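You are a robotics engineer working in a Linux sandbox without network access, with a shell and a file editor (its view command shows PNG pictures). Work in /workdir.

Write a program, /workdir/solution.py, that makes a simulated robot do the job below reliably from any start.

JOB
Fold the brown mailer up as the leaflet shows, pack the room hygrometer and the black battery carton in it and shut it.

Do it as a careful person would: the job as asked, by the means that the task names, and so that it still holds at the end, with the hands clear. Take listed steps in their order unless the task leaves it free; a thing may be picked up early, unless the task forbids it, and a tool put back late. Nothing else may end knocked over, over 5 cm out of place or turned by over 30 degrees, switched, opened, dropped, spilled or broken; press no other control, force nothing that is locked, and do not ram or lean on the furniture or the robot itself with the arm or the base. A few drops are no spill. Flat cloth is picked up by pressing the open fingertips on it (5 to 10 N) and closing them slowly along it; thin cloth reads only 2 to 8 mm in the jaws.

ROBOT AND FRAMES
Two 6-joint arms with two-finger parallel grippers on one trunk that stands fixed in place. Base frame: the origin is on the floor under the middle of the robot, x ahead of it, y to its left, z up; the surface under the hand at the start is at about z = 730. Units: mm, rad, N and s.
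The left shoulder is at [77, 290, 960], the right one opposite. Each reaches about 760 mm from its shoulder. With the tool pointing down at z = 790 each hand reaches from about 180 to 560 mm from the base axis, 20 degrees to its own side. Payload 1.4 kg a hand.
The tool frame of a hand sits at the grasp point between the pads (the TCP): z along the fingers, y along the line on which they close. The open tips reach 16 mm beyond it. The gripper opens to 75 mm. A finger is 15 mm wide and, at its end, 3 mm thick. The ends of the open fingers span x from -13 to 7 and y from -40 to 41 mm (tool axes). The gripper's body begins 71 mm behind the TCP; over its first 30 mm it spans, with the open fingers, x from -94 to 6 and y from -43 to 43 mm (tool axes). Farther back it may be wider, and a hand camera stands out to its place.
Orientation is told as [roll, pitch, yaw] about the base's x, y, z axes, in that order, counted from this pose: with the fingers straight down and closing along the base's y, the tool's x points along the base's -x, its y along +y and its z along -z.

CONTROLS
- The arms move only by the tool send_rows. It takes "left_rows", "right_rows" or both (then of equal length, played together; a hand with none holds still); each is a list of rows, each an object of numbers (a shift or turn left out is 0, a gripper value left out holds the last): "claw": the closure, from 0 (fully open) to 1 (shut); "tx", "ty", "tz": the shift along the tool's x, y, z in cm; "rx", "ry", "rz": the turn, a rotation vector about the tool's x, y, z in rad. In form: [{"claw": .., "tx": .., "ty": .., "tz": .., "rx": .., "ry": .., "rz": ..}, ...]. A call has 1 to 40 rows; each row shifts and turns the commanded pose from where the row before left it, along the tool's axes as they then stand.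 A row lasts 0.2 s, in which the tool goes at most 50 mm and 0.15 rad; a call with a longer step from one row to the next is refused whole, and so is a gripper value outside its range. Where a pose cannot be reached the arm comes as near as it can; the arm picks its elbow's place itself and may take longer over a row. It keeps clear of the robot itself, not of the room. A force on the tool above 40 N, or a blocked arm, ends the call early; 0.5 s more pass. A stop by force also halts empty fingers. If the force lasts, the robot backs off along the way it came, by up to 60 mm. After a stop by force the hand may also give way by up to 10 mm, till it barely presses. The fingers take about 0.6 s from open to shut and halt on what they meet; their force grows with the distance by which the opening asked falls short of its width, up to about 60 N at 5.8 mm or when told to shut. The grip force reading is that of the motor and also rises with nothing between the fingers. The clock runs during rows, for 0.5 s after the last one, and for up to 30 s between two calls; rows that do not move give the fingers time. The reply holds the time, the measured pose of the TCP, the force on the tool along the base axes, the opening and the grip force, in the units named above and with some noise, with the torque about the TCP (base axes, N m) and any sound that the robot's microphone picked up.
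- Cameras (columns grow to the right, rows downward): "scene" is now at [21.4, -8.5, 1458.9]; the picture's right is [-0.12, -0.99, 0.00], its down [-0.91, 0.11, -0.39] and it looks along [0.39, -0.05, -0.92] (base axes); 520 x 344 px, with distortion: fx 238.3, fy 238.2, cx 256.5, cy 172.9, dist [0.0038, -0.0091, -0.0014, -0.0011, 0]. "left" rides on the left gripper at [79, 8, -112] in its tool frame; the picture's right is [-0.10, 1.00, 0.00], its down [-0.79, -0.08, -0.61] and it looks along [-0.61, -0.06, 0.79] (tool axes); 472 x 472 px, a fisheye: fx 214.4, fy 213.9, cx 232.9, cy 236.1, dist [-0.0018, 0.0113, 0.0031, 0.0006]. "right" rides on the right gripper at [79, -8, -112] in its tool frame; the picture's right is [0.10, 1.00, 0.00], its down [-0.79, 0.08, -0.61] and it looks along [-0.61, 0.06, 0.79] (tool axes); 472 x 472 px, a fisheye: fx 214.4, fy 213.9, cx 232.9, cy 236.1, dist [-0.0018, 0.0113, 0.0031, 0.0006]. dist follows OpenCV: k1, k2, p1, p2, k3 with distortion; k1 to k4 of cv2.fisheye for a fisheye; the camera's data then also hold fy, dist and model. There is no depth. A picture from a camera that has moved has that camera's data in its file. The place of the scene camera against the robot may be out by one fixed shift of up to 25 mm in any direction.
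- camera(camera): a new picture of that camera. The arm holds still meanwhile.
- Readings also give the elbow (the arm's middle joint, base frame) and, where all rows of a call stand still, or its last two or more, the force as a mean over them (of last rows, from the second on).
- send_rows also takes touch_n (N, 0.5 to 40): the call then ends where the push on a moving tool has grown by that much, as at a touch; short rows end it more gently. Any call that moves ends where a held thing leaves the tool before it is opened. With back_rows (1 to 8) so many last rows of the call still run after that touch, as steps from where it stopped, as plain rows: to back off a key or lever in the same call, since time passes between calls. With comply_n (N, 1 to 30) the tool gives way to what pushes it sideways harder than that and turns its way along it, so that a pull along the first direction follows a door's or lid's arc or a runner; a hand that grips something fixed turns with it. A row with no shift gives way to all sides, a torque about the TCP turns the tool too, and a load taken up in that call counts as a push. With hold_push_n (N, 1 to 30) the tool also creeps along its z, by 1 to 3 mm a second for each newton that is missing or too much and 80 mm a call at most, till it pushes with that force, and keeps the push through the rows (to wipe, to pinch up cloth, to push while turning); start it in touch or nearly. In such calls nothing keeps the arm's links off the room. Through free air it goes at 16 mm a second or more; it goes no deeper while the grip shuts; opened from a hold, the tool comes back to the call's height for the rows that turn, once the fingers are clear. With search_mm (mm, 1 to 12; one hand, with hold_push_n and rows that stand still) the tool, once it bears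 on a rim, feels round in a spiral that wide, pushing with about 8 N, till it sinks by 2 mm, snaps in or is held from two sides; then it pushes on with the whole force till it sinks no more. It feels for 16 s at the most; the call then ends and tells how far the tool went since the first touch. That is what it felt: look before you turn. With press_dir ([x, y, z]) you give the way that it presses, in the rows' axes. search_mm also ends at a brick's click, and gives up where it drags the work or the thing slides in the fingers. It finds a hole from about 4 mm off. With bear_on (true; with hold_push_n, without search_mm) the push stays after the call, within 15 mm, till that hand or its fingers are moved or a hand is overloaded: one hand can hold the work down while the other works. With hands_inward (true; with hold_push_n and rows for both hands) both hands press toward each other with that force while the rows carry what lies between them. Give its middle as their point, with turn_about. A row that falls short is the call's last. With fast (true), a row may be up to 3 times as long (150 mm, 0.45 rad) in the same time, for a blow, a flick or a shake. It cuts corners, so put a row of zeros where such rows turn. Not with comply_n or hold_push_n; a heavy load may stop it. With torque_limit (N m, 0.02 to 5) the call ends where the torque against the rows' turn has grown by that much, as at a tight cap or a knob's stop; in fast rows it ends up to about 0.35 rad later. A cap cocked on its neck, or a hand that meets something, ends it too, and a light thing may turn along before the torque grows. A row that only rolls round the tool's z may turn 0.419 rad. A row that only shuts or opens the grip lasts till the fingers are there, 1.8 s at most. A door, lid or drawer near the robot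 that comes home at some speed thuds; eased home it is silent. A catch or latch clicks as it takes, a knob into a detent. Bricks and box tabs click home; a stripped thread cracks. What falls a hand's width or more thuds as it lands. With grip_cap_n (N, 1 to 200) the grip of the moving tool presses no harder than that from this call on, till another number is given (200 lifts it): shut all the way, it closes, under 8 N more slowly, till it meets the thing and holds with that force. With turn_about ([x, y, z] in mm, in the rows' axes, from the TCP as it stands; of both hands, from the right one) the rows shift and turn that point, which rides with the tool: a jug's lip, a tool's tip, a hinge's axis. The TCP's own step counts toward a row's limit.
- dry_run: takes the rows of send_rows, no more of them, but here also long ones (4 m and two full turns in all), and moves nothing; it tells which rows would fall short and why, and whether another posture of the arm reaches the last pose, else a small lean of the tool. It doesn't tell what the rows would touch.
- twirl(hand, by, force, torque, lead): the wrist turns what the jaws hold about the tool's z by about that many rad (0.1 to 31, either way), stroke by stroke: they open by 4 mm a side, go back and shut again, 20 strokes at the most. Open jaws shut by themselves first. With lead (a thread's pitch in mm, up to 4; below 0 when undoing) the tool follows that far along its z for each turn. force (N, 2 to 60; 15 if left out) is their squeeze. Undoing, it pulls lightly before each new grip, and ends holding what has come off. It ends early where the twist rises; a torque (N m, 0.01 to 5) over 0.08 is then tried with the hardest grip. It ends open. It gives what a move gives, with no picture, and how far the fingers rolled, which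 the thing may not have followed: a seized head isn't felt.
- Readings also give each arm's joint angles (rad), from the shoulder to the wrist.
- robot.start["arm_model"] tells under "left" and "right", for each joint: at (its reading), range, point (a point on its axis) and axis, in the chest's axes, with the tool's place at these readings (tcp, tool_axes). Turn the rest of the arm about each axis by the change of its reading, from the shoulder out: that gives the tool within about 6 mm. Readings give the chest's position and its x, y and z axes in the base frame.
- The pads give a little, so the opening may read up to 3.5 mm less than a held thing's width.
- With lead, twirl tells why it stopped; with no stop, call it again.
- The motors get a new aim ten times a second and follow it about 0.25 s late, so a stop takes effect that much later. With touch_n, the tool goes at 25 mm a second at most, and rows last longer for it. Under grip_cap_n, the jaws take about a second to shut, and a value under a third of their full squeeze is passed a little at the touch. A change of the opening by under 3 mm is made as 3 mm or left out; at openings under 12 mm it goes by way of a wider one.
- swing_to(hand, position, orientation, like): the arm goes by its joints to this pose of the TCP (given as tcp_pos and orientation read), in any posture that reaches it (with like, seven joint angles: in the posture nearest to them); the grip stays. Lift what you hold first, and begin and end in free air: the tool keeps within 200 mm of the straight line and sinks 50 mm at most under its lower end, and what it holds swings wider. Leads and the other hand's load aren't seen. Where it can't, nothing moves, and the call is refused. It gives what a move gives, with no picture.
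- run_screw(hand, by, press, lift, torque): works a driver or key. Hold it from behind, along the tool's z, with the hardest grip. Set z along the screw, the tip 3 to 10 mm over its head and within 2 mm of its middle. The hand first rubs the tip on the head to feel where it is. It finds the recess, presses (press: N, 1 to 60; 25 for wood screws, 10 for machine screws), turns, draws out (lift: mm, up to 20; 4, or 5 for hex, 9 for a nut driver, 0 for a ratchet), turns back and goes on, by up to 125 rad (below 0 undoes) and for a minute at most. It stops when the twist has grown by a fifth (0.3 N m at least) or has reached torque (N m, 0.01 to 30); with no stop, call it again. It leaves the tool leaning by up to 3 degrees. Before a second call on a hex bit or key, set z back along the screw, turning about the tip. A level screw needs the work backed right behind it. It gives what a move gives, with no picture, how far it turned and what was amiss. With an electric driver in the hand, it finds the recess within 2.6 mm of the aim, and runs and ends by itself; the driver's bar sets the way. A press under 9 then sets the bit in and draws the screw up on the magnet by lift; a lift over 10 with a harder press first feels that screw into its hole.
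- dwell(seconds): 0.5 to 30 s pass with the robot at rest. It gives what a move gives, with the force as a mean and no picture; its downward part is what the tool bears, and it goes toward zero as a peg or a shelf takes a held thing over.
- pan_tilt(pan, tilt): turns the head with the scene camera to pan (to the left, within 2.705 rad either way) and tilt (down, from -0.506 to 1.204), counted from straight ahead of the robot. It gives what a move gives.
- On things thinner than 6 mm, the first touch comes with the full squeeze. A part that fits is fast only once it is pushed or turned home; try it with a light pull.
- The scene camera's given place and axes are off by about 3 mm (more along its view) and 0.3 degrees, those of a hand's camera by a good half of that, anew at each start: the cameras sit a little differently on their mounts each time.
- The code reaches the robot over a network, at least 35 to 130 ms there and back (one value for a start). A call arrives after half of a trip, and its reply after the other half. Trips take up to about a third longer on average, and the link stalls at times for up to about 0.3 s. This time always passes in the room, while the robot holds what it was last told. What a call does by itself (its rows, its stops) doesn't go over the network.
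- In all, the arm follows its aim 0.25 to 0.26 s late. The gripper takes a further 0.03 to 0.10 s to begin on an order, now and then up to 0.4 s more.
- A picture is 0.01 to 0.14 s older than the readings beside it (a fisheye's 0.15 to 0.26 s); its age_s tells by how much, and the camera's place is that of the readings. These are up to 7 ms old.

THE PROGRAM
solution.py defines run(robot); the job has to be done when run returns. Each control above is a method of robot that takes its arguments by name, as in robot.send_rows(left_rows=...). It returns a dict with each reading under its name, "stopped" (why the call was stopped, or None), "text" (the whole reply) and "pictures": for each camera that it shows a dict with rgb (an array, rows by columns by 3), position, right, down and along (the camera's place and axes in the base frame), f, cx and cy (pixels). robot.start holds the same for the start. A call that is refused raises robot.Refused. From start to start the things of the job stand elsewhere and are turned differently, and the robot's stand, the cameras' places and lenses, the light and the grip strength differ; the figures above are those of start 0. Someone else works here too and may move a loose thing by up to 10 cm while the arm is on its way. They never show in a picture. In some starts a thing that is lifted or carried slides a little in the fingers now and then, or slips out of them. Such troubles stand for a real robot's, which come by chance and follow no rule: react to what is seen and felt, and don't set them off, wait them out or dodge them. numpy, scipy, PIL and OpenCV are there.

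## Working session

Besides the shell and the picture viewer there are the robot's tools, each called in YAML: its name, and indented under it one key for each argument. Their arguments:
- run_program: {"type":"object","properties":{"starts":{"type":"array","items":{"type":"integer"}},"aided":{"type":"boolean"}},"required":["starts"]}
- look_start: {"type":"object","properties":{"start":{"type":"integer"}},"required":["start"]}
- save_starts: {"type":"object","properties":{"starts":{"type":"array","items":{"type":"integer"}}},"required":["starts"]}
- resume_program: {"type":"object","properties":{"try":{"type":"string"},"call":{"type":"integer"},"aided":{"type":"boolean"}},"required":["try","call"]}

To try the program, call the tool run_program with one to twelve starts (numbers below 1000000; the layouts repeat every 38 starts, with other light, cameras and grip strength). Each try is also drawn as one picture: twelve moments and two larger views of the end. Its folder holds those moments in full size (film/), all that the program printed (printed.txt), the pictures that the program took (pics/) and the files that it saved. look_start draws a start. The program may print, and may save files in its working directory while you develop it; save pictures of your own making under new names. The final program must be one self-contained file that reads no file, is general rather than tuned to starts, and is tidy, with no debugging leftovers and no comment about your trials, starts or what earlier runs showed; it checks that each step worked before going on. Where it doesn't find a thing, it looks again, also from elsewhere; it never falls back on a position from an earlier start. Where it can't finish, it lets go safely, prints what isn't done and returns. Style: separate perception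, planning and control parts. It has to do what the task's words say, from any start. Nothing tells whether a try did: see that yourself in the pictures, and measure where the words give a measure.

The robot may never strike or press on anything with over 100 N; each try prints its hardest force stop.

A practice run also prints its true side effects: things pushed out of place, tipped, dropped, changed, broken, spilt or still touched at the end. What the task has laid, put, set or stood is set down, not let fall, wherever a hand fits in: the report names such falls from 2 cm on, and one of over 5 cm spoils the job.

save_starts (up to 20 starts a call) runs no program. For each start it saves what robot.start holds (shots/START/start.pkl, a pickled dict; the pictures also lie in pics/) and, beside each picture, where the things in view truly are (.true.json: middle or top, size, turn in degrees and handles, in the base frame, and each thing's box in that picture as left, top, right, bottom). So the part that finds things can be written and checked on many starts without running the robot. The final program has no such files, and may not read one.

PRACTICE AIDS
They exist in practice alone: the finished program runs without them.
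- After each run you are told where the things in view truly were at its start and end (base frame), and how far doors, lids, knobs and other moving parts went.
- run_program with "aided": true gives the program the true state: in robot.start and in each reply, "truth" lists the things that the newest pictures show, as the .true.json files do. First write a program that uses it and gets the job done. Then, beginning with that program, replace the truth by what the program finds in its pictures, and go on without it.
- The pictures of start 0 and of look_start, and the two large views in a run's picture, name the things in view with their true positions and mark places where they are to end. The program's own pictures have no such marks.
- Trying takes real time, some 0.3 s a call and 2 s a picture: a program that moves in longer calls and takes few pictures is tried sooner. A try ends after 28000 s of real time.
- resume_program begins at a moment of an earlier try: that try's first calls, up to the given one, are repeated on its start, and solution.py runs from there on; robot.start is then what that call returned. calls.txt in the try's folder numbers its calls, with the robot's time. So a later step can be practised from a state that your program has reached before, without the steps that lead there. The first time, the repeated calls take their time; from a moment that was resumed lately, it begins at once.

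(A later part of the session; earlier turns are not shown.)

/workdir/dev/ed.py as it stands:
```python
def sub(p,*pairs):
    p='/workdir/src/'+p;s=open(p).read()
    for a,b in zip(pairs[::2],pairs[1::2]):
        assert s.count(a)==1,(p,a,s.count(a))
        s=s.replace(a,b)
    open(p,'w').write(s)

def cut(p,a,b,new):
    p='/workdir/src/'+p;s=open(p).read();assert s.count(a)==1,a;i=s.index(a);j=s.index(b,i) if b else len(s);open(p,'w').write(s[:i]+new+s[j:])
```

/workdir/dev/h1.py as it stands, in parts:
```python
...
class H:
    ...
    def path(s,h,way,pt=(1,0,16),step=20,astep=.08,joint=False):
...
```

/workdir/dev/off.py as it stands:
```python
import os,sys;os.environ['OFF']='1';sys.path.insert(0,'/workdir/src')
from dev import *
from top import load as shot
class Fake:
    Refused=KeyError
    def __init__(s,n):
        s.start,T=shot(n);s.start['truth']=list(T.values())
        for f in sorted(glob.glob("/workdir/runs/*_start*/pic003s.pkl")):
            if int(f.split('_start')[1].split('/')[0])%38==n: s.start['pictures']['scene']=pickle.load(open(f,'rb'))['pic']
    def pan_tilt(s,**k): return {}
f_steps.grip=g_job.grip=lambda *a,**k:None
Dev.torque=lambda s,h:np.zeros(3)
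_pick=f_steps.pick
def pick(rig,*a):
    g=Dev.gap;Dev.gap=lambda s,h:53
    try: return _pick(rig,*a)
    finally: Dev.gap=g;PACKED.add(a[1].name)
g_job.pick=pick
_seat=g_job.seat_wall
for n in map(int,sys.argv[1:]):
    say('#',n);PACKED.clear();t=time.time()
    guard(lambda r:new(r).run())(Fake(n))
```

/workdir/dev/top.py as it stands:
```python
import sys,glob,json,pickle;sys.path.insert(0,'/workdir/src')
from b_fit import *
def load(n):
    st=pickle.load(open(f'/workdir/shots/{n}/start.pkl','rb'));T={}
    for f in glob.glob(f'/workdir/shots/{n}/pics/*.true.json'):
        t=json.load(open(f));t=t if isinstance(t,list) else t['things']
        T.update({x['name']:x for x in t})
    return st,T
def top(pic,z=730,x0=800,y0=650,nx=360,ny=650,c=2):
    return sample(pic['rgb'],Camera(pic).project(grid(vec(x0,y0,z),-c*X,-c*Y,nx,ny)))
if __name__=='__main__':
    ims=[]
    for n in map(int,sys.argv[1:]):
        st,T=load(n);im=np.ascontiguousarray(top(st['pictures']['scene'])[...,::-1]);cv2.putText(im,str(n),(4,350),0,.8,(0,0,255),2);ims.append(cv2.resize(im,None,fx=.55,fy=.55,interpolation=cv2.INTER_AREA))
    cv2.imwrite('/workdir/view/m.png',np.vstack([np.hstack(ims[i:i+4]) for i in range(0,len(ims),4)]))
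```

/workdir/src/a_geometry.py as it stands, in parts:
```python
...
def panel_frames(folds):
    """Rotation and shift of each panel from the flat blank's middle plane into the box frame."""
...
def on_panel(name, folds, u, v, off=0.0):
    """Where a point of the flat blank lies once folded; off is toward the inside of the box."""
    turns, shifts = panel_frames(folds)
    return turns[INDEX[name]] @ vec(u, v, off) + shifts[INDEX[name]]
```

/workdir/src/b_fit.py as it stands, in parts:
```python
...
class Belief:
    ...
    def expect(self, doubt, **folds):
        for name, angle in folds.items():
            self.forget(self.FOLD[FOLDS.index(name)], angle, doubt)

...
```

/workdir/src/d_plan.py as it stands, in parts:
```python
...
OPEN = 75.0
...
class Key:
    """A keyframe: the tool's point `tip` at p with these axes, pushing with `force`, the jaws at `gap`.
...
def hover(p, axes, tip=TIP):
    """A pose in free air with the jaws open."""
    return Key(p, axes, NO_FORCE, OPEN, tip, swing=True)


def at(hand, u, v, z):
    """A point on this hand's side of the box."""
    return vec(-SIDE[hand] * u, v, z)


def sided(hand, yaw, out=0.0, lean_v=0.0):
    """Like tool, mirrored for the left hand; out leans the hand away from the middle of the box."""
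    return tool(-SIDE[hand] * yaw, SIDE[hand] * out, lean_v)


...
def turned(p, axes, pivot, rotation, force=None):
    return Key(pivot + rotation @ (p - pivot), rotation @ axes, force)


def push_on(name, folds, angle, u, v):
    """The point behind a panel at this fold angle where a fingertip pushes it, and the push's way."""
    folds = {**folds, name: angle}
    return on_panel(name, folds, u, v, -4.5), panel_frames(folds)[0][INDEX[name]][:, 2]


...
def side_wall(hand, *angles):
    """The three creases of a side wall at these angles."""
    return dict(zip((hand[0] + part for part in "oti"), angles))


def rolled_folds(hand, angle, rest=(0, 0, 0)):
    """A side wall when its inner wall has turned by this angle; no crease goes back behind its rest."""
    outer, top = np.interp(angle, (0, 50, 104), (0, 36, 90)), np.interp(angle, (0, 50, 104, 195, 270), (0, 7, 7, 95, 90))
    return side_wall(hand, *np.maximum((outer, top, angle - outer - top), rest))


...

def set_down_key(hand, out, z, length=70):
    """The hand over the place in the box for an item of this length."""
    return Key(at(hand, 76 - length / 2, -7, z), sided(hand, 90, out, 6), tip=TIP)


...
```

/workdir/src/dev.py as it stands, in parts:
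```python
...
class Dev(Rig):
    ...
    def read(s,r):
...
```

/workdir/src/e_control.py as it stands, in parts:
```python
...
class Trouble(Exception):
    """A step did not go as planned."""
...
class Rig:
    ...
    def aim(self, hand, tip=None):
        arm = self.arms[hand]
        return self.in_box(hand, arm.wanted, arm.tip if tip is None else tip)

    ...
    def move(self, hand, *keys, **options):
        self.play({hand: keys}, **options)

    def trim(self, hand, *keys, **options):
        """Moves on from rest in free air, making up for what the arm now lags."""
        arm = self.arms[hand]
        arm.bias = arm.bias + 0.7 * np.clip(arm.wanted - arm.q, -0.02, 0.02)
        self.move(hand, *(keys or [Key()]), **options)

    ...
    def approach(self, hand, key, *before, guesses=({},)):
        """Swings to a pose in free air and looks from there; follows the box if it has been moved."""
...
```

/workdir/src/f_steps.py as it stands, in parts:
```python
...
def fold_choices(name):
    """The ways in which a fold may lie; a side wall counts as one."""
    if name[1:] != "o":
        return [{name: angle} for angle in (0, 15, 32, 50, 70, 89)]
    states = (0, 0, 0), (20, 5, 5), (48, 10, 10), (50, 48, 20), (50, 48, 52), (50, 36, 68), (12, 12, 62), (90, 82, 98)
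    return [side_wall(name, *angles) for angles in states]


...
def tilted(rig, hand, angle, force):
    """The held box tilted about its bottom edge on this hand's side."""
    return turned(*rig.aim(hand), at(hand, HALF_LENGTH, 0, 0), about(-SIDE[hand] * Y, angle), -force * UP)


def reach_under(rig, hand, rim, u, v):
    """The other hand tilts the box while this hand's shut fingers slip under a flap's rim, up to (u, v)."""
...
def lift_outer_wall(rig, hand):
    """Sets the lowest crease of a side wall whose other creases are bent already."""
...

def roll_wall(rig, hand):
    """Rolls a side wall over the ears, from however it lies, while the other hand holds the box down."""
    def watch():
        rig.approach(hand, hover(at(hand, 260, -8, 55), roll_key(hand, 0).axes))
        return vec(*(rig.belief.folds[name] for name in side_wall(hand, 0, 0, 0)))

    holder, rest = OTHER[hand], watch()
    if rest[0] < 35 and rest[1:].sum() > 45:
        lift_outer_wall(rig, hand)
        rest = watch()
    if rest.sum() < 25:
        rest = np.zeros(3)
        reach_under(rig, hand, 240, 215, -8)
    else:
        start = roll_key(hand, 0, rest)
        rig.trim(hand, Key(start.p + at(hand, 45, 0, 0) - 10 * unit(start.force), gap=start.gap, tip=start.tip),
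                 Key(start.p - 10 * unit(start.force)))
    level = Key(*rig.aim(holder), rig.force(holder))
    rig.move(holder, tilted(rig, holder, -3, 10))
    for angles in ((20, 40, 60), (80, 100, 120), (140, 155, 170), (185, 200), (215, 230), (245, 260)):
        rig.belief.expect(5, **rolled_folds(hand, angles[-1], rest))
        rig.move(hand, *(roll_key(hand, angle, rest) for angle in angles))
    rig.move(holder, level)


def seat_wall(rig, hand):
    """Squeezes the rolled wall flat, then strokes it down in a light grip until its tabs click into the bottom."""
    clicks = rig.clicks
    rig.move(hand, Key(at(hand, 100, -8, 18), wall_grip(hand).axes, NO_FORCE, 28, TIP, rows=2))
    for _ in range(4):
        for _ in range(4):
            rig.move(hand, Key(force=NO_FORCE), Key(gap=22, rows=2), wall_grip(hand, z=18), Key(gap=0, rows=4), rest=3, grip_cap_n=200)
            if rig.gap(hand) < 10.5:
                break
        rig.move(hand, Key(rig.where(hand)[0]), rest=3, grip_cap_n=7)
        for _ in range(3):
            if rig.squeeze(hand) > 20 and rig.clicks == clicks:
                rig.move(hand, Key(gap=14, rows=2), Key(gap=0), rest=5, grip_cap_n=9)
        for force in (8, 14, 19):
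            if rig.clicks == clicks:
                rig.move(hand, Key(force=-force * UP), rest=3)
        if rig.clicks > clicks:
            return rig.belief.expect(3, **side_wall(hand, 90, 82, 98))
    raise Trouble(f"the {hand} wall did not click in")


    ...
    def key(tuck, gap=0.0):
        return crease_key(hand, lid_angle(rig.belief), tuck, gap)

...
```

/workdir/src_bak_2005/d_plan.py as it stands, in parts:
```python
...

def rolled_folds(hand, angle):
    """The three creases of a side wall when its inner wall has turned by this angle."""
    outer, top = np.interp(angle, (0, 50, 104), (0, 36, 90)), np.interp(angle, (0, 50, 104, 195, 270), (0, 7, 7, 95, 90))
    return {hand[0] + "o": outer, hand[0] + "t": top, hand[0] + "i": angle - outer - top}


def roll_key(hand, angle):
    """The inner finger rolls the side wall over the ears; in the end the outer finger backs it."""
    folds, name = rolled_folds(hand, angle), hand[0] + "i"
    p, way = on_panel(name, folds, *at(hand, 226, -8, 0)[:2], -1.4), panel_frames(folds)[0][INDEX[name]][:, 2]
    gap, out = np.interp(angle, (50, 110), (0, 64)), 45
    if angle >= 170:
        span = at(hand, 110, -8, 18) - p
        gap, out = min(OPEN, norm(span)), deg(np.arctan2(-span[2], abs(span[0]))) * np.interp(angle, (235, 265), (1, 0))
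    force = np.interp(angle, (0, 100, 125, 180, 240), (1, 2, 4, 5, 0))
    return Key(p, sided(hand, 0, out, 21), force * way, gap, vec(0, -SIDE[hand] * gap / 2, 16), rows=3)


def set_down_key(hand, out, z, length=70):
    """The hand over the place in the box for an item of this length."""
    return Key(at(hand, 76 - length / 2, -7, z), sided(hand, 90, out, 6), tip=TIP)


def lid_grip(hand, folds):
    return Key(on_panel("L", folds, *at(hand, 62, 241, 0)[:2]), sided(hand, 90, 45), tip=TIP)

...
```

```bash
cd /workdir; cat src/dev.py; cat dev/full.py; cat dev/build.py; cat dev/lg.py; ls dev
```

```text
"""development hooks: logging against the truth, marks, offline check"""
import os,sys,glob,pickle,traceback,time
from g_job import *
import g_job,f_steps,e_control,b_fit
sys.path.insert(0,'/workdir/dev');import coll
OFF=bool(os.environ.get('OFF'))
K=Key
np.set_printoptions(precision=1,suppress=True,linewidth=200)
SHORT={'front wall':'F','back wall':'B','lid':'L','tuck flap':'T'}
for a,b in (('left','l'),('right','r')):
    SHORT.update({a+' front ear':b+'fe',a+' back ear':b+'be',a+' outer wall':b+'o',a+' wall top':b+'t',a+' inner wall':b+'i',a+' lid wing':b+'w'})
KNOWN='time_s,left_tcp_pos,left_orientation,left_force,left_mean force,left_wrist_torque,left_finger_gap,left_finger_force,left_joint angles,left_elbow,chest position,chest axes'.split(',')+['head pan, tilt']
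def f3(v): return ','.join(str(int(round(x))) for x in v)
def say(*a): print(*a) if OFF else print(*a,file=open('log.txt','a'))
def site():
    fr=[f for f in traceback.extract_stack() if os.path.basename(f.filename) in('f_steps.py','g_job.py','solution.py','x.py')]
    return f'{fr[-1].name[:11]}:{fr[-1].lineno}' if fr else ''
def draw(view,x,scale=2):
    folds=folds_of(x);ev=Evidence(view,x,folds,2);cam=view.placed(x);R,t=panel_frames(folds)
    im=cv2.resize(view.rgb[...,::-1],None,fx=scale,fy=scale,interpolation=cv2.INTER_CUBIC)
    for i,f,rr in zip(ev.strokes,ev.flat,ev.likeness):
        uv=(cam.project(np.array([f-STROKE_HALF[i]*.4,f+STROKE_HALF[i]*.4])@R[STROKE_PANEL[i]].T+t[STROKE_PANEL[i]])+.5)*scale-.5;v=rr[3:6].max()
        cv2.line(im,*(tuple(np.round(a*16).astype(int)) for a in uv),(255,0,0) if v==UNSEEN else (0,200,0) if v>.4 else (0,0,255),1,cv2.LINE_AA,4)
    return im
def hand_points(gap):
    P=[];L=[]
    for z in (-71,-86,-101,-130,-160):
        for a in np.arange(16)*np.pi/8:
            c,n=np.cos(a),np.sin(a);m=max(abs(c),abs(n))**(.6 if z>-110 else 0);P.append((-44+(50 if z>-110 else 38)*c/m,(43 if z>-110 else 38)*n/m,z));L.append('body')
    for x in np.linspace(-85,0,5):
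        for y in (-25,0,25): P.append((x,y,-71));L.append('body')
    for t in np.linspace(0,1,7): P.append((-10+t*95,0,-150+t*30));L.append('cam')
    for d in np.array(np.meshgrid(*[(-13,13)]*3)).reshape(3,-1).T: P.append(vec(88,0,-120)+d);L.append('cam')
    for z in (16,0,-20,-32,-45,-58):
        for x in np.linspace(6,max(-5+(z-16)*1.0,-85),5):
            for sg in(-1,1):
                for th in (0,min(3+.23*(16-z),44-gap/2) ): P.append((x,sg*(gap/2+th),z));L.append('fin')
    return np.array(P,float),np.array(L)
OUT={n:np.array(PANELS[n][1],np.float32) for n in NAMES}
def clearance(p,R,gap,folds,fingers):
    P,L=hand_points(gap)
    if not fingers: P,L=P[L!='fin'],L[L!='fin']
    W=p+P@R.T;T,S=panel_frames(folds);best=(W[:,2].min(),L[W[:,2].argmin()],'table')
    for k,n in enumerate(NAMES):
        loc=(W-S[k])@T[k]
        for i in np.flatnonzero(np.abs(loc[:,2])<12):
            d=np.hypot(max(0,-cv2.pointPolygonTest(OUT[n],(float(loc[i,0]),float(loc[i,1])),True)),loc[i,2])-1.4
            if d<best[0]: best=(d,L[i],n)
    return best
def arm_clearance(rig,hand,q,folds):
    P=chain(hand,q)[2];shift=rig.belief.true_pose(hand,q)[0]-chain(hand,q)[0];C=np.r_[np.linspace(P[2],P[3],8),np.linspace(P[3],P[4],3)]+shift
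    W=(C-rig.belief.origin)@rig.belief.axes;T,S=panel_frames(folds);best=(99,'','')
    for k,n in enumerate(NAMES):
        loc=(W-S[k])@T[k]
        for i in np.flatnonzero(np.abs(loc[:,2])<70):
            best=min(best,(np.hypot(max(0,-cv2.pointPolygonTest(OUT[n],(float(loc[i,0]),float(loc[i,1])),True)),loc[i,2])-40,'arm',n))
    return best
class Proxy:
    """counts calls and keeps the truth"""
    def __init__(s,robot,rig): s.robot,s.rig,s.start,s.Refused=robot,rig,robot.start,getattr(robot,'Refused',Exception)
    def __getattr__(s,name):
        def call(**kw):
            s.rig.n+=1;r=getattr(s.robot,name)(**kw);s.rig.truth(r);return r
        return call
FITS=[]
_init=Fit.__init__
def _spy(self,view,*a): _init(self,view,*a);FITS.append((self,view))
Fit.__init__=_spy
class Sure:
    def support(s,*n): return 1
class Dev(Rig):
    def __init__(s,robot):
        s.n=0;s.ang={};s.things={};s.shown={};s.tb=None;s.at='';s.hands=[];s.clear=vec(99,99,99);s.truth(robot.start);Rig.__init__(s,Proxy(robot,s))
    def truth(s,r):
        got=r.get('truth') or []
        for t in got:
            s.things[t['name']]=t
            if t['name']=='brown mailer': s.tb=t
            elif 'now' in t and t['name'].startswith('brown'): s.ang[SHORT[t['name'][13:]]]=t['now']
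        names={SHORT.get(t['name'][13:]):t for t in got if 'now' in t}
        for e,w in (('fe','F'),('be','B')):
            for k in ('l'+e,'r'+e):
                if w not in names and k in names and abs(names[k]['now']-90)<12 and 'axis' in names[k]: s.ang[w]=round(deg(np.arctan2(abs(names[k]['axis'][2]),np.hypot(*names[k]['axis'][:2]))),1)
    def state(s):
        if not s.tb: return ''
        b=s.belief.axes.T@(np.array(s.tb['centre'])-s.belief.origin);new={k:round(v) for k,v in s.ang.items()}
        o=f" box{f3(b)},y{wrapped(s.tb['yaw']-deg(s.belief.mean[2])):.0f}"+(f",t{s.tb['tilt']} " if s.tb['tilt'] else ' ')+' '.join(f'{k}={v}' for k,v in sorted(new.items()) if abs(v-s.shown.get(k,0))>1)
        s.shown.update({k:v for k,v in new.items() if abs(v-s.shown.get(k,0))>1})
        for name,t in s.things.items():
            if not name.startswith(('brown','goal')) and 'centre' in t:
                c=np.array([*t['centre'],t.get('yaw',0)],float);old=s.shown.setdefault(name,c)
                if norm(c[:3]-old[:3])>4 or abs(wrapped(c[3]-old[3]))>4:
                    s.shown[name]=c;o+=f" [{name[-6:]} {f3(s.belief.axes.T@(c[:3]-s.belief.origin))},y{wrapped(c[3]-s.belief.place[2]):.0f}"+(f",t{t['tilt']}]" if t.get('tilt') else ']')
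        return o
    def play(s,keys,**kw):
        s.clear=vec(999,999,999);s.pan=(99,'','');lead=Arm.lead;swing=any(k[-1].swing for k in keys.values())
        def spy(arm,*a):
            o=lead(arm,*a);qc={h:A.loaded+A.drift*joint_play(chain(h,A.wanted)[2]) for h,A in s.arms.items()}
            s.clear=np.minimum(s.clear,[trunk_gap(arm.hand,*chain(arm.hand,qc[arm.hand])[:2])[0],coll.darm(qc['left'],qc['right']),100*joint_margin(qc[arm.hand])])
            if OFF and os.environ.get('PC'): s.pan=min(s.pan,clearance(*s.in_box(arm.hand,a[0],np.zeros(3)),arm.gap,s.belief.folds,swing),arm_clearance(s,arm.hand,a[0],s.belief.folds))
            return o
        Arm.lead=spy
        try: Rig.play(s,keys,**kw)
        finally: Arm.lead=lead
    def send(s,rows,options):
        if OFF:
            s.n+=1;s.clicks+=1
            for h,A in s.arms.items(): A.q=A.wanted;s.reply[h+'_finger_gap']=max(A.gap,3)
            if min(s.clear*vec(1,1,2))<float(os.environ.get('CL',5)): say(site(),'clear',f3(s.clear),*(f3(s.where(h)[0]) for h in rows))
            if s.pan[0]<float(os.environ.get('PC',6)): say(site(),'PANEL',round(s.pan[0]),*s.pan[1:],*(f3(s.where(h)[0]) for h in rows))
            return
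        s.hands=list(rows);s.at=site();return Rig.send(s,rows,options)
    def read(s,r):
        Rig.read(s,r);o=f'{s.n} {s.at}'
        with open('joints.pkl','ab') as f:
            for h in s.hands: A=s.arms[h];pickle.dump((s.n,s.at,h,A.wanted,A.loaded,A.drift,A.q,A.force,r[h+'_force'],solve_joints(h,*A.command)),f)
        note=[l[:400 if "reach" in l else 60] for l in r['text'].split('\n') if not (l.split(':')[0].replace('right','left') in KNOWN or 'joints allow' in l or 'stops so far' in l)]
        for h in s.hands:
            (p,R),(p1,R1)=s.where(h),s.aim(h);a=deg(rotvec_of(R@R1.T))
            o+=f" {h[0]} {f3(p)} e{f3(p-p1)}"+(f" r{f3(a)}" if norm(a)>3 else '')+f" F{f3(s.belief.axes.T@r[h+'_force'])} g{r[h+'_finger_gap']:.0f}"+(f"/{r[h+'_finger_force']:.0f}" if r[h+'_finger_force']>2 else '')
        say(o+s.state(),f'CLEAR {f3(s.clear)}' if min(s.clear)<3 else '',note or '')
    def picture(s,name):
        if OFF: return s.robot.start['pictures'][name]
        picture=Rig.picture(s,name)
        pickle.dump(dict(name=name,pic=picture,at=site(),reply={k:v for k,v in s.reply.items() if k!='pictures'},belief=s.belief,arms=s.arms,ang=s.ang,tb=s.tb,things=s.things),open(f'pic{s.n:03d}{name[0]}.pkl','wb'));return picture
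    def look(s,name,guesses=({},),picture=None,places=None):
        if OFF:
            if places: s.belief.mean[:3]=*s.tb['centre'][:2],rad(s.tb['yaw'])
            return Sure()
        sd=np.sqrt(np.diag(s.belief.covariance))[s.belief.FOLD];FITS.clear();t=time.process_time();ok=Rig.look(s,name,guesses,picture,places);f=s.belief.folds
        fit,view=max(FITS,key=lambda p:p[0].score())
        say(f"{s.n} LOOK {name[0]} q{fit.quality:.2f}{'' if ok else ' BAD'} c{fit.cost:.0f} n{len(fit.found)}"+(f" s{f3([p[0].score() for p in FITS[:5]])}" if len(FITS)>1 else '')+(f" tip {f3(s.where(name)[0])}" if name in SIDE else f' at {f3(s.belief.place)}')+s.state(),*(f'{k}~{f[k]:.0f}({s.ang.get(k,0):.0f})'+(f'/{fit.support(k):.1f}' if d>4.5 or k[1:]=='w' else '') for k,d in zip(FOLDS,sd) if d>3.9 or abs(f[k]-s.ang.get(k,f[k]))>4+3*(k[-1]=='e')))
        cv2.imwrite(f'fit{s.n:03d}{name[0]}.jpg',draw(view,fit.x))
        return ok
def mark(job,tag):
    rig=job.rig
    if OFF: return say('==',tag,f3(rig.belief.place)) if os.environ.get('V') else None
    robot,reply=rig.robot,rig.reply;rig.robot=None;rig.reply={k:v for k,v in reply.items() if k!='pictures'}
    pickle.dump(job,open(f'state{rig.n}.pkl','wb'));rig.robot,rig.reply=robot,reply;say('== mark',rig.n,tag,f3(rig.belief.place),f"t{reply['time_s']:.0f}")
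JOB=[]
def done_until(job,name): job.done=[t for _,t,_ in Job.STAGES[:[f.__name__ for f,_,_ in Job.STAGES].index(name)]]
def report(text):
    e=sys.exc_info()[1];say('!!',text[:200],[f'{f.name}:{f.lineno}' for f in traceback.extract_tb(e.__traceback__)[1:] if 'dev.py' not in f.filename][:4] if e else '')
Job.report=staticmethod(report)
def load(robot,run,n,start=None):
    job=pickle.load(open(glob.glob(f'/workdir/runs/{run:03d}_start{"*" if start is None else start}/state{n}.pkl')[0],'rb'));job.rig.robot=Proxy(robot,job.rig);JOB[:]=[job]
    if not hasattr(job.rig,'first_seen'): job.rig.first_seen=placed(BLANK,job.rig.first_place),[]
    return job
def new(robot):
    job=Job(Dev(robot));JOB[:]=[job];return job
def marked(f,name):
    def g(*a,**k):
        mark(JOB[0],name);return f(*a,**k)
    g.__name__=name;return g
Job.STAGES=[(marked(f,f.__name__),t,u) for f,t,u in Job.STAGES]
for name in 'pinch_front press_front wedge_tuck clamp_ears crease_tuck close_lid fold_wing put_in'.split(): setattr(g_job,name,marked(getattr(g_job,name),'  '+name))
for name in 'roll_wall seat_wall'.split(): setattr(f_steps,name,marked(getattr(f_steps,name),'  '+name))
PACKED=set()
_spot=f_steps.spot_item
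def spot(rig,name,item,near=None,picture=None):
    t=rig.things.get(item.name)
    if OFF: return vec(*t['centre'][:2],t['yaw']) if item.name not in PACKED else vec(*(rig.belief.origin+rig.belief.axes@vec(0,-7,0))[:2],rig.belief.place[2]+90)
    p=_spot(rig,name,item,near,picture)
    say(f"{rig.n} SPOT {name[0]} {item.name[-6:]}",*(['none'] if p is None else [f3(p),f"off {f3(p[:2]-t['centre'][:2])},y{wrapped(p[2]-t['yaw'],180):.0f}" if t else '']));return p
f_steps.spot_item=g_job.spot_item=spot
_best=Needs.best_place
def best(self,table,belief):
    cost,place=_best(self,table,belief)
    if not OFF or os.environ.get('V') or cost>25: say(f'   {site()} place {f3(place)} cost {self.table_cost(table,place):.0f}+{self.reach_cost(belief,place):.0f} here {f3(belief.place)} {self.table_cost(table,belief.place):.0f}+{self.reach_cost(belief,belief.place):.0f} edge {table.edge:.0f}')
    return cost,place
Needs.best_place=best
def guard(f):
    def run(robot):
        try: f(robot);say('END',JOB[0].rig.n,' '.join(f'{k}={v:.0f}' for k,v in JOB[0].rig.ang.items()))
        except Exception as e: say('EXC',repr(e)[:200],[f'{f.name}:{f.lineno}' for f in traceback.extract_tb(e.__traceback__)[1:] if 'dev.py' not in f.filename])
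    return run
import sys; sys.path.insert(0,'/workdir/src')
from dev import *
@guard
def run(robot):
    new(robot).run()
import re,sys
parts=[open(f'/workdir/src/{n}.py').read() for n in 'a_geometry b_fit c_find d_plan e_control f_steps g_job'.split()]
text='\n\n'.join(re.sub(r'^from [a-g]_\w+ import \*\n+','',p,flags=re.M).strip('\n')+'\n' for p in parts)
open(sys.argv[1] if len(sys.argv)>1 else '/workdir/solution.py','w').write(text)
print(len(text.split('\n')),'lines')
import sys,re
r,s,a,b=map(int,sys.argv[1:5]);n=0;w=int(sys.argv[5]) if len(sys.argv)>5 else 150
for l in open(f'/workdir/runs/{r:03d}_start{s}/log.txt'):
    m=re.match(r'(?:== mark )?(\d+) ',l)
    if m: n=int(m[1])
    if a<=n<=b and ' place ' not in l: print(re.sub(r' +',' ',l.rstrip())[:w])
__pycache__
build.py
cam.py
coll.npy
coll.py
coll2.npy
ed.py
err28.pkl
err29.pkl
feas.py
fitc.py
fitk.py
full.py
h0.py
h1.py
h2.py
h3.py
kin.py
kin0.py
last.sh
lg.py
mont.py
off.py
off.sh
probe.pkl
probe2.pkl
reach.py
st3.py
steps.py
t1.py
t10.py
t11.py
t12.py
t13.py
t14.py
t1g.py
t2.py
t20.py
t21.py
t22.py
t23.py
t24.py
t25.py
t26.py
t3.py
t30.py
t4.py
t40.py
t41.py
t42.py
t43.py
t44.py
t45.py
t5.py
t50.py
t6.py
t7.py
t8.py
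t9.py
top.py
vis.py
x1.py
x2.py
```

```bash
cd /workdir; (time V=1 PC=8 CL=8 python3 dev/off.py 33) 2>&1 | tail -30 | cut -c1-200
```

```text
==   roll_wall 350,60,-90
==   seat_wall 350,60,-90
== second_wall 350,60,-90
   better_plac:20 place 350,60,-90 cost 0+0 here 350,60,-90 0+0 edge 192
==   roll_wall 350,60,-90
==   seat_wall 350,60,-90
   better_plac:20 place 380,40,-90 cost 0+0 here 350,60,-90 0+34 edge 192
carry:122 PANEL -1 body L -84,22,14
   better_plac:20 place 380,40,-90 cost 0+0 here 380,40,-90 0+0 edge 192
== pack_hygrometer 380,40,-90
==   put_in 380,40,-90
== pack_carton 380,40,-90
==   put_in 380,40,-90
== fold_wings 380,40,-90
==   fold_wing 380,40,-90
==   fold_wing 380,40,-90
== shut 380,40,-90
hold_wing:546 clear 34,173,1 -97,-5,134
==   crease_tuck 380,40,-90
==   wedge_tuck 380,40,-90
wedge_tuck:592 PANEL 7 body T 0,31,175
wedge_tuck:594 PANEL 7 body T 0,31,175
leave_wing:556 clear 32,48,1 -247,-3,135
==   close_lid 380,40,-90
!! The mailer is folded, packed and shut. 
END 243 lt=0 lo=0 li=0 rfe=-0 lbe=0 ro=0 F=0 rt=0 lfe=-0 ri=0 rbe=0 lw=0

real	0m13.778s
user	0m13.694s
sys	0m0.160s
```

```bash
cd /workdir; cp -r src src_bak_2155; cat dev/ed.py; cat > /tmp/e1.py <<'EOF'
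import sys; sys.path.insert(0,'/workdir/dev')
import re
p='/workdir/src/d_plan.py';s=open(p).read()
a=s.index('def rolled_folds');b=s.index('def set_down_key')
s=s[:a]+'''def rolled_folds(hand, angle):
    """A side wall when its inner wall has turned by this angle."""
    outer, top = np.interp(angle, (0, 50, 104), (0, 36, 90)), np.interp(angle, (0, 50, 104, 195, 270), (0, 7, 7, 95, 90))
    return side_wall(hand, outer, top, angle - outer - top)


def roll_key(hand, angle):
    """The inner finger rolls the side wall over the ears; in the end the outer finger backs it."""
    folds, name = rolled_folds(hand, angle), hand[0] + "i"
    p, way = on_panel(name, folds, *at(hand, 226, -8, 0)[:2], -1.4), panel_frames(folds)[0][INDEX[name]][:, 2]
    gap, out = np.interp(angle, (50, 110, 150), (0, 64, OPEN)), 45
    if angle >= 170:
        span = at(hand, 110, -8, 18) - p
        gap, out = min(OPEN, norm(span)), deg(np.arctan2(-span[2], abs(span[0]))) * np.interp(angle, (235, 265), (1, 0))
    force = np.interp(angle, (0, 100, 125, 180, 240), (1, 2, 4, 5, 0))
    return Key(p, sided(hand, 0, out, 21), force * way, gap, vec(0, -SIDE[hand] * gap / 2, 16), rows=3)


def prop_key(hand, angle, force=0.0):
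    """The outer finger behind the outer wall; the inner finger is high over a wall that is partly rolled."""
    p, way = push_on(hand[0] + "o", {}, angle, *at(hand, HALF_LENGTH + 50, -8, 0)[:2])
    return Key(p + 3 * way, sided(hand, 0, 60, 15), force * way, OPEN, vec(0, SIDE[hand] * OPEN / 2, 16), rows=3)


'''+s[b:]
open(p,'w').write(s)
p='/workdir/src/f_steps.py';s=open(p).read()
a=s.index('def roll_wall');b=s.index('def seat_wall')
s=s[:a]+'''def watch_wall(rig, hand, guesses=({},)):
    """The angles of a side wall's three creases, seen from beside it."""
    rig.approach(hand, hover(at(hand, 260, -8, 55), roll_key(hand, 0).axes), guesses=guesses)
    return [rig.belief.folds[name] for name in side_wall(hand, 0, 0, 0)]


def meet_wall(rig, hand):
    """Brings the fingers behind a side wall, however it lies. Returns how far its inner wall has turned."""
    folds = rig.belief.folds
    flat = max(folds[name] for name in side_wall(hand, 0, 0, 0)) < 10
    outer, top, inner = watch_wall(rig, hand, [{}] if flat else [{}, *fold_choices(hand[0] + "o")])
    if outer < 35 and top + inner > 45:
        lift_outer_wall(rig, hand)
        outer, top, inner = watch_wall(rig, hand)
    if outer + top + inner < 25:
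        reach_under(rig, hand, 240, 215, -8)
        return 0
    start = prop_key(hand, outer - 12) if top + inner > 45 else roll_key(hand, outer + top + inner - 12)
    rig.trim(hand, Key(start.p + at(hand, 40, 0, 5), start.axes, gap=start.gap, tip=start.tip), Key(start.p))
    if top + inner <= 45:
        return outer + top + inner
    rig.move(hand, *(prop_key(hand, angle, 4) for angle in np.linspace(outer, 90, 4)))
    return 175


def roll_wall(rig, hand):
    """Rolls a side wall over the ears while the other hand holds the box down."""
    holder, reached = OTHER[hand], meet_wall(rig, hand)
    level = Key(*rig.aim(holder), rig.force(holder))
    rig.move(holder, tilted(rig, holder, -3, 10))
    for angles in ((20, 40, 60), (80, 100, 120), (140, 155, 170), (185, 200), (215, 230), (245, 260)):
        if angles[-1] > reached:
            rig.belief.expect(5, **rolled_folds(hand, angles[-1]))
            rig.move(hand, *(roll_key(hand, angle) for angle in angles if angle > reached))
        if rig.gap(hand) > rig.arms[hand].gap + 20:
            raise Trouble(f"the {hand} wall is caught edge on")
    rig.move(holder, level)


'''+s[b:]
s=s.replace('''            if rig.gap(hand) < 10.5:
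                break
        rig.move(hand, Key(rig.where''','''            if rig.gap(hand) < 10.5:
                break
        else:
            raise Trouble(f"the {hand} wall does not fold flat")
        rig.move(hand, Key(rig.where''')
open(p,'w').write(s)
EOF
python3 /tmp/e1.py; cat solution.py; python3 dev/lg.py 110 27 350 380 | head -50
```

```text
def sub(p,*pairs):
    p='/workdir/src/'+p;s=open(p).read()
    for a,b in zip(pairs[::2],pairs[1::2]):
        assert s.count(a)==1,(p,a,s.count(a))
        s=s.replace(a,b)
    open(p,'w').write(s)

def cut(p,a,b,new):
    p='/workdir/src/'+p;s=open(p).read();assert s.count(a)==1,a;i=s.index(a);j=s.index(b,i) if b else len(s);open(p,'w').write(s[:i]+new+s[j:])
import sys; sys.path.insert(0,'/workdir/src')
from dev import *
@guard
def run(robot):
    job=load(robot,106,357,27); rig=job.rig
    rig.belief.expect(8,ro=12,rt=12,ri=62)
    seat=f_steps.seat_wall
    def fail(rig,hand):
        f_steps.seat_wall=seat; raise Trouble('test')
    f_steps.seat_wall=fail
    roll_in(rig,'right')
== mark 357 roll_wall 364,21,-92 t711
358 watch:348 r 261,-13,51 e1,-5,-4 F0,0,1 g75 box4,9,1,y1
359 LOOK r q0.70 c8 n37 tip 256,-25,51 box1,4,1,y-0 ro~12(13)/0.0 rt~15(12)/0.0 ri~64(70)/0.6
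360 reach_under:227 r 218,-8,48 e-2,0,3 F1,1,2 g0/41 box1,4,1,y-0
361 reach_under:229 r 223,-9,23 e-2,-1,1 F0,-1,1 g0/40 box1,4,1,y-0
362 reach_under:230 l -108,-3,13 e-1,1,0 F2,3,2 g8/59 box-2,6,16,y1,t8
363 reach_under:231 r 148,-8,13 e-2,0,2 F1,1,2 g0/40 box-2,5,16,y1,t8 B=82
364 reach_under:232 l -105,-4,13 e-1,0,0 F-3,-3,10 g8/58 box0,5,1,y1 B=89 ro=35
365 lift_outer_:340 r 109,-5,46 e-3,3,3 F6,-1,0 g0/40 box-1,6,1,y1 rfe=90 ro=90
366 lift_outer_:341 r 199,-3,28 e-1,5,3 F-2,-3,1 g0/40 box-1,6,1,y1 rfe=85 ro=45
367 watch:348 r 261,-7,53 e0,0,-2 F-1,0,-2 g75 box-1,6,1,y1
368 LOOK r q0.71 c2 n31 tip 259,-6,53 box-2,7,1,y1 ro~45(45)/0.6 rt~17(13)/0.6 ri~67(70)/0.6
369 roll_wall:360 r 136,-11,97 e0,-3,1 F1,1,1 g71 box-2,7,1,y1
370 roll_wall:363 l -102,-2,12 e3,2,0 F-4,-3,12 g9/58 box3,9,1,y1 lt=81
371 roll_wall:366 r 124,-16,87 e-1,-8,-4 F1,-2,1 g68 box3,9,1,y1 ri=73 rt=19
372 roll_wall:366 r 70,-23,52 e12,-15,-20 r-4,-3,0 F1,-2,2 g73 box3,9,1,y1
373 roll_wall:366 r 77,-16,22 e8,-8,-10 r-3,-1,-1 F0,1,0 g60/55 box5,8,2,y1 rfe=87 ri=95 ro=61 rt=4
374 roll_wall:366 r 87,-15,12 e2,-7,-7 F2,-1,0 g60/53 box6,7,3,y1,t1 li=99 ro=73 rt=7
375 roll_wall:366 r 87,-15,13 e3,-7,-7 F-3,2,0 g60/52 box7,7,3,y1,t1
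376 roll_wall:366 r 92,-15,11 e1,-7,-6 F2,-1,0 g60/53 box7,7,3,y1,t1 rt=9
377 roll_wall:367 l -100,-1,13 e5,2,0 F1,2,7 g8/59 box7,8,5,y1,t2 ro=69 rt=13
378 let_go:25 r 95,-31,73 e4,-1,0 F0,0,-2 g75 box7,7,4,y1,t1 ri=72 ro=55 rt=16
379 rise:41 r 102,-29,112 e1,1,2 F0,0,-2 g75 box7,7,4,y1,t1 rfe=85 ro=45
380 <lambda>:44 r 499,-93,239 e0,0,-1 F-2,-2,-1 g75 box7,6,3,y1,t1
```

```bash
cd /workdir; cat > /tmp/e2.py <<'EOF'
import sys; sys.path.insert(0,'/workdir/dev')
from ed import sub
sub('f_steps.py','''                break
        else:
            raise Trouble(f"the {hand} wall does not fold flat")
''','''                break
        if rig.gap(hand) > 20:
            raise Trouble(f"the {hand} wall does not fold flat")
''')
EOF
python3 /tmp/e2.py; V=1 PC=8 CL=8 python3 dev/off.py 33 2>&1 | grep -v '^==\|place' | tail -12 | cut -c1-200
```

```text
# 33
carry:122 PANEL -1 body L -84,22,14
hold_wing:562 clear 34,173,1 -97,-5,134
wedge_tuck:608 PANEL 7 body T 0,31,175
wedge_tuck:610 PANEL 7 body T 0,31,175
leave_wing:572 clear 32,48,1 -247,-3,135
!! The mailer is folded, packed and shut. 
END 243 lt=0 lo=0 li=0 rfe=-0 lbe=0 ro=0 F=0 rt=0 lfe=-0 ri=0 rbe=0 lw=0
```

resume_program:
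  try: "106_start27"
  call: 357
  aided: true

```text
start 27: the program ran to its end; ended at 810 s after 48 calls; force stops 0; side effects: pk box left side is still touched; pk box left inner is still touched; picture: runs/111_start27/film.png
truly, at the start (base frame, mm): brown mailer middle [376.0, 4.0, 731.0], turned -113.0 degrees; room hygrometer middle [303.0, 449.0, 740.0], turned -52.0 degrees; brown mailer inside top [380.0, 3.0, 733.0], turned -113.0 degrees; black battery carton middle [409.0, -296.0, 738.0], turned 21.0 degrees; brown mailer right outer wall middle [321.0, -124.0, 731.0], turned to 0.0 degrees (shut 90.0, open 0.0); brown mailer right wall top middle [307.0, -156.0, 731.0], turned to 0.0 degrees (shut 90.0, open 0.0); brown mailer right front ear middle [234.0, -81.0, 731.0], turned to -0.0 degrees (shut 90.0, open 0.0); brown mailer right inner wall middle [293.0, -188.0, 731.0], turned to 0.0 degrees (shut 90.0, open 0.0); brown mailer right back ear middle [412.0, -158.0, 731.0], turned to 0.0 degrees (shut 90.0, open 0.0); brown mailer front wall middle [286.0, 43.0, 731.0], turned to 0.0 degrees (shut 90.0, open 0.0); brown mailer back wall middle [466.0, -34.0, 731.0], turned to -0.0 degrees (shut 90.0, open 0.0); brown mailer left front ear middle [340.0, 166.0, 731.0], turned to -0.0 degrees (shut 90.0, open 0.0); brown mailer right lid wing middle [509.0, -184.0, 731.0], turned to 0.0 degrees (shut 90.0, open 0.0); brown mailer left outer wall middle [431.0, 133.0, 731.0], turned to 0.0 degrees (shut 90.0, open 0.0); brown mailer lid middle [555.0, -72.0, 731.0], turned to 0.0 degrees (shut 90.0, open 0.0); brown mailer left wall top middle [445.0, 165.0, 731.0], turned to 0.0 degrees (shut 90.0, open 0.0)
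truly, at the end (base frame, mm): brown mailer middle [379.0, 3.0, 733.0], turned -89.0 degrees; room hygrometer middle [303.0, 449.0, 740.0], turned -52.0 degrees; brown mailer inside top [383.0, 3.0, 734.0], turned -89.0 degrees; black battery carton middle [410.0, -298.0, 738.0], turned 20.0 degrees; brown mailer left outer wall middle [378.0, 111.0, 765.0], turned to 90.4 degrees (shut 90.0, open 0.0); brown mailer left inner wall middle [378.0, 104.0, 766.0], turned to 97.3 degrees (shut 90.0, open 0.0); brown mailer left front ear middle [341.0, 108.0, 764.0], turned to 89.9 degrees (shut 90.0, open 0.0); brown mailer left wall top middle [378.0, 107.0, 797.0], turned to 83.2 degrees (shut 90.0, open 0.0); brown mailer front wall middle [312.0, 2.0, 764.0], turned to 89.0 degrees (shut 90.0, open 0.0); brown mailer left lid wing middle [447.0, 123.0, 863.0], turned to 0.7 degrees (shut 90.0, open 0.0); brown mailer back wall middle [446.0, 4.0, 764.0], turned to 89.2 degrees (shut 90.0, open 0.0); brown mailer lid middle [448.0, 3.0, 860.0], turned to -0.6 degrees (shut 90.0, open 0.0); brown mailer right front ear middle [343.0, -104.0, 762.0], turned to 86.5 degrees (shut 90.0, open 0.0); brown mailer right back ear middle [417.0, -102.0, 762.0], turned to 89.2 degrees (shut 90.0, open 0.0); brown mailer right outer wall middle [380.0, -125.0, 756.0], turned to 51.4 degrees (shut 90.0, open 0.0); brown mailer tuck flap middle [450.0, 2.0, 953.0], turned to 0.0 degrees (shut 90.0, open 0.0)
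truly, parts that move: brown mailer right outer wall turns from 90 (shut) to 0 (open) degrees: 0 at the start, 0 to 90.4 on the way, 51.4 at the end; brown mailer right wall top turns from 90 (shut) to 0 (open) degrees: 0 at the start, -2.7 to 18.1 on the way, 16.6 at the end; brown mailer right front ear turns from 90 (shut) to 0 (open) degrees: -0 at the start, -0 to 100 on the way, 86.5 at the end; brown mailer right inner wall turns from 90 (shut) to 0 (open) degrees: 0 at the start, 0 to 123 on the way, 72.4 at the end; brown mailer right back ear turns from 90 (shut) to 0 (open) degrees: 0 at the start, 0 to 90.2 on the way, 89.2 at the end; brown mailer front wall turns from 90 (shut) to 0 (open) degrees: 0 at the start, 0 to 89 on the way, 89 at the end; brown mailer back wall turns from 90 (shut) to 0 (open) degrees: -0 at the start, -0 to 89.3 on the way, 89.2 at the end; brown mailer left front ear turns from 90 (shut) to 0 (open) degrees: -0 at the start, -0 to 90 on the way, 89.9 at the end
```

```bash
cd /workdir; python3 dev/lg.py 111 27 367 420 170
```

```text
367 watch_wall:347 r 261,-8,53 e0,0,-2 F-1,1,-3 g75 box1,7,1,y1
368 LOOK r q0.68 c3 n32 tip 259,-8,53 box-1,7,1,y1 ro~45(45)/0.6 rt~16(13)/0.5 ri~66(70)/0.6
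369 meet_wall:363 r 151,-12,28 e0,-4,1 F2,0,2 g75 box-1,7,1,y1 ro=48 rt=18
370 meet_wall:366 r 109,-13,52 e-1,-5,1 F4,-2,2 g75 box-1,7,1,y1 rfe=90 ro=90
371 roll_wall:374 l -106,-3,13 e-2,0,0 F-7,-3,13 g9/59 box-1,7,1,y1 li=99 lt=81
372 roll_wall:378 r 69,-16,33 e13,-8,-16 r-2,-2,-1 F0,0,1 g61/10 box0,7,2,y1 rfe=86 ri=106 ro=53 rt=10 ['stopped in row 10 (right hand): the held thing left the tool']
373 roll_wall:378 l -105,-3,13 e0,0,0 F-5,-3,12 g9/59 r 68,-16,33 e12,-8,-15 r-2,-2,-1 F0,1,-4 g61/9 box0,7,1,y1
374 roll_wall:378 r 75,-13,22 e6,-5,-6 F2,0,0 g59/58 box4,7,2,y1 ri=113 ro=66 rt=4
375 roll_wall:378 r 85,-12,15 e-7,-4,-3 F2,-1,0 g58/56 box5,7,3,y1,t1 rfe=99 ro=77
376 let_go:25 r 93,-31,73 e1,-1,0 F1,1,-2 g75 box5,7,1,y1 rfe=86 ri=71 ro=51 rt=14
377 rise:41 r 100,-30,112 e0,1,2 F1,0,-2 g75 box5,7,1,y1 ro=49
378 <lambda>:44 r 499,-89,237 e0,1,-3 F-1,-2,-2 g75 box5,7,1,y1
379 <lambda>:44 r 494,-88,228 e-6,3,-12 F0,-1,2 g75 box5,7,1,y1
380 look_along:304 r 163,-23,118 e3,-3,-2 F2,-2,1 g75 box5,7,1,y1
381 LOOK r q0.67 c6 n58 s33,18,11 tip 161,-27,119 box5,6,1,y0 ro~48(49)/0.7 rt~53(14)/0.0 ri~43(71)/0.4
== mark 381 roll_wall 367,17,-90 t756
382 watch_wall:347 r 262,-9,52 e1,-2,-2 F0,0,1 g75 box5,6,1,y0
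383 LOOK r q0.66 c8 n26 s11,-31,-19,9,3 tip 260,-10,51 box4,5,1,y0 rt~45(14)/0.0 ri~45(71)/0.5
384 meet_wall:363 r 150,-11,29 e-1,-3,1 F0,0,2 g75 box4,5,1,y0 rt=17
385 meet_wall:366 r 112,-11,50 e2,-3,-1 F6,0,2 g75 box4,5,1,y0 rfe=90 ro=90
386 roll_wall:374 l -101,-5,12 e3,0,0 r-1,-3,1 F-8,-5,12 g9/59 box4,5,1,y0
387 roll_wall:378 r 62,-16,43 e6,-8,-6 F1,-1,1 g63/11 box5,6,1,y0 lt=83 rfe=88 ri=108 ro=76 rt=11
388 roll_wall:378 r 69,-13,28 e-1,-5,0 F1,-3,3 g57/56 box5,6,1,y0 ri=119 ro=78 rt=1
389 roll_wall:378 r 80,-11,18 e-11,-3,1 r-2,3,0 F2,-1,0 g55/54 box6,7,2,y0 rfe=100 ri=123 ro=83 rt=-3
390 let_go:25 r 92,-29,72 e0,1,-1 F1,1,-2 g75 box6,7,1,y0 rfe=87 ri=72 ro=55 rt=12
391 rise:41 r 99,-28,112 e-2,3,2 F1,1,-2 g75 box6,7,1,y0 ro=50
392 <lambda>:44 r 500,-95,240 e1,-1,-1 F-1,-2,-2 g75 box7,7,1,y0
393 <lambda>:44 r 492,-92,228 e-7,1,-13 F0,-1,1 g75 box7,7,1,y0
394 look_along:304 r 162,-22,118 e2,-2,-2 F0,-2,0 g75 box7,7,1,y0
395 LOOK r q0.62 c5 n53 s24,8,2 tip 160,-22,119 box7,8,1,y0 B~84(89) ro~47(50)/0.5 rt~49(12)/0.0 ri~42(72)/0.4
== mark 395 roll_wall 367,16,-90 t787
396 watch_wall:347 r 262,-11,51 e1,-3,-2 F1,1,2 g75 box7,8,1,y0
397 LOOK r q0.47 c4 n36 s3,-30,-31,-5,-1 tip 261,-12,51 box7,7,1,y0 B~85(89) ro~44(50) rt~43(12)/0.0 ri~42(72)/0.6
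398 meet_wall:363 r 150,-10,28 e-1,-2,1 F2,0,2 g75 box8,7,1,y0 ro=53 rt=16
399 meet_wall:366 r 115,-9,48 e5,-1,-3 F8,1,2 g75 box8,7,1,y0 rfe=90 ro=90
400 roll_wall:374 l -97,0,14 e7,4,2 r-1,-5,2 F-3,-2,3 g9/58 box8,9,2,y0 li=97 ['stopped in row 2 (left hand): the arm was blocked; the comma']
401 roll_wall:374 l -96,0,14 e8,4,2 r-1,-5,2 F-3,-1,5 g9/58 r 118,-6,47 e8,2,-5 F2,0,0 g75 box9,9,2,y0 ['stopped in row 4 (left hand): the arm was blocked; the comma']
402 let_go:25 r 159,-20,80 e-2,0,1 F-1,0,-2 g75 box12,11,2,y0 rfe=86 ro=51
403 rise:41 r 140,-26,133 e-2,1,2 F-1,0,-2 g75 box12,11,2,y0
404 <lambda>:44 r 495,-93,240 e-2,2,0 F-1,0,-1 g75 box13,11,3,y0,t1
405 <lambda>:44 r 491,-93,228 e-6,1,-13 F0,0,1 g75 box13,11,3,y1,t1
EXC Trouble('stopped in row 4 (left hand): the arm was blocked; the commanded pose is now the measured one') ['run:11', 'roll_in:418', 'roll_in:418', 'roll_in:410', 'roll
```

```bash
cd /workdir; cat > /tmp/e1.py <<'EOF'
import sys; sys.path.insert(0,'/workdir/dev')
from ed import sub,cut
sub('d_plan.py','def set_down_key','''def curl_key(hand, angle):
    """The outer finger keeps the outer wall upright while the inner finger turns the inner wall to this angle."""
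    outer = at(hand, 109, -8, np.interp(angle, (180, 260), (44, 22)))
    span = outer - at(hand, 105 + 40 * np.cos(rad(angle)), -8, 70 + 40 * np.sin(rad(angle)))
    gap, out = norm(span), deg(np.arctan2(-span[2], abs(span[0]))) * np.interp(angle, (235, 265), (1, 0))
    force = at(hand, -4, 0, np.interp(angle, (180, 210), (0, -2)))
    return Key(outer, sided(hand, 0, out, 21), force, gap, vec(0, SIDE[hand] * gap / 2, 16), rows=3)


def set_down_key''')
cut('f_steps.py','def meet_wall','def seat_wall','''def come_behind(rig, hand, key):
    rig.trim(hand, Key(key.p + at(hand, 40, 0, 5), key.axes, gap=key.gap, tip=key.tip), Key(key.p))


def roll_flat_wall(rig, hand, reached):
    """Rolls a side wall whose upper creases are still stiff, from the angle that it has reached."""
    holder = OTHER[hand]
    if reached < 25:
        reach_under(rig, hand, 240, 215, -8)
    else:
        come_behind(rig, hand, roll_key(hand, reached - 12))
    level = Key(*rig.aim(holder), rig.force(holder))
    rig.move(holder, tilted(rig, holder, -3, 10))
    for angles in ((20, 40, 60), (80, 100, 120), (140, 155, 170), (185, 200), (215, 230), (245, 260)):
        if angles[-1] > reached:
            rig.belief.expect(5, **rolled_folds(hand, angles[-1]))
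            rig.move(hand, *(roll_key(hand, angle) for angle in angles if angle > reached - 10))
            check_edge(rig, hand)
    rig.move(holder, level)


def roll_bent_wall(rig, hand, outer):
    """Rolls a side wall that has been rolled before and has sprung back."""
    come_behind(rig, hand, prop_key(hand, outer - 12))
    rig.move(hand, *(prop_key(hand, angle, 4) for angle in np.linspace(outer, 90, 4)))
    for angles in ((175, 190), (205, 220), (235, 250)):
        rig.belief.expect(5, **rolled_folds(hand, angles[-1]))
        rig.move(hand, *(curl_key(hand, angle) for angle in angles))
        check_edge(rig, hand)


def check_edge(rig, hand):
    if rig.gap(hand) > rig.arms[hand].gap + 15:
        raise Trouble(f"the {hand} wall is caught edge on")


def roll_wall(rig, hand):
    """Rolls a side wall over the ears, from however it lies, while the other hand holds the box down."""
    untouched = max(rig.belief.folds[name] for name in side_wall(hand, 0, 0, 0)) < 10
    outer, top, inner = watch_wall(rig, hand, [{}] if untouched else [{}, *fold_choices(hand[0] + "o")])
    if top + inner < 45:
        return roll_flat_wall(rig, hand, outer + top + inner)
    if outer < 35:
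        lift_outer_wall(rig, hand)
        outer = watch_wall(rig, hand)[0]
    roll_bent_wall(rig, hand, outer)


''')
EOF
python3 /tmp/e1.py; V=1 PC=8 CL=8 python3 dev/off.py 33 2>&1 | grep -v '^==\|place' | tail -3 | cut -c1-200
```

```text
leave_wing:587 clear 32,48,1 -247,-3,135
!! The mailer is folded, packed and shut. 
END 243 lt=0 lo=0 li=0 rfe=-0 lbe=0 ro=0 F=0 rt=0 lfe=-0 ri=0 rbe=0 lw=0
```

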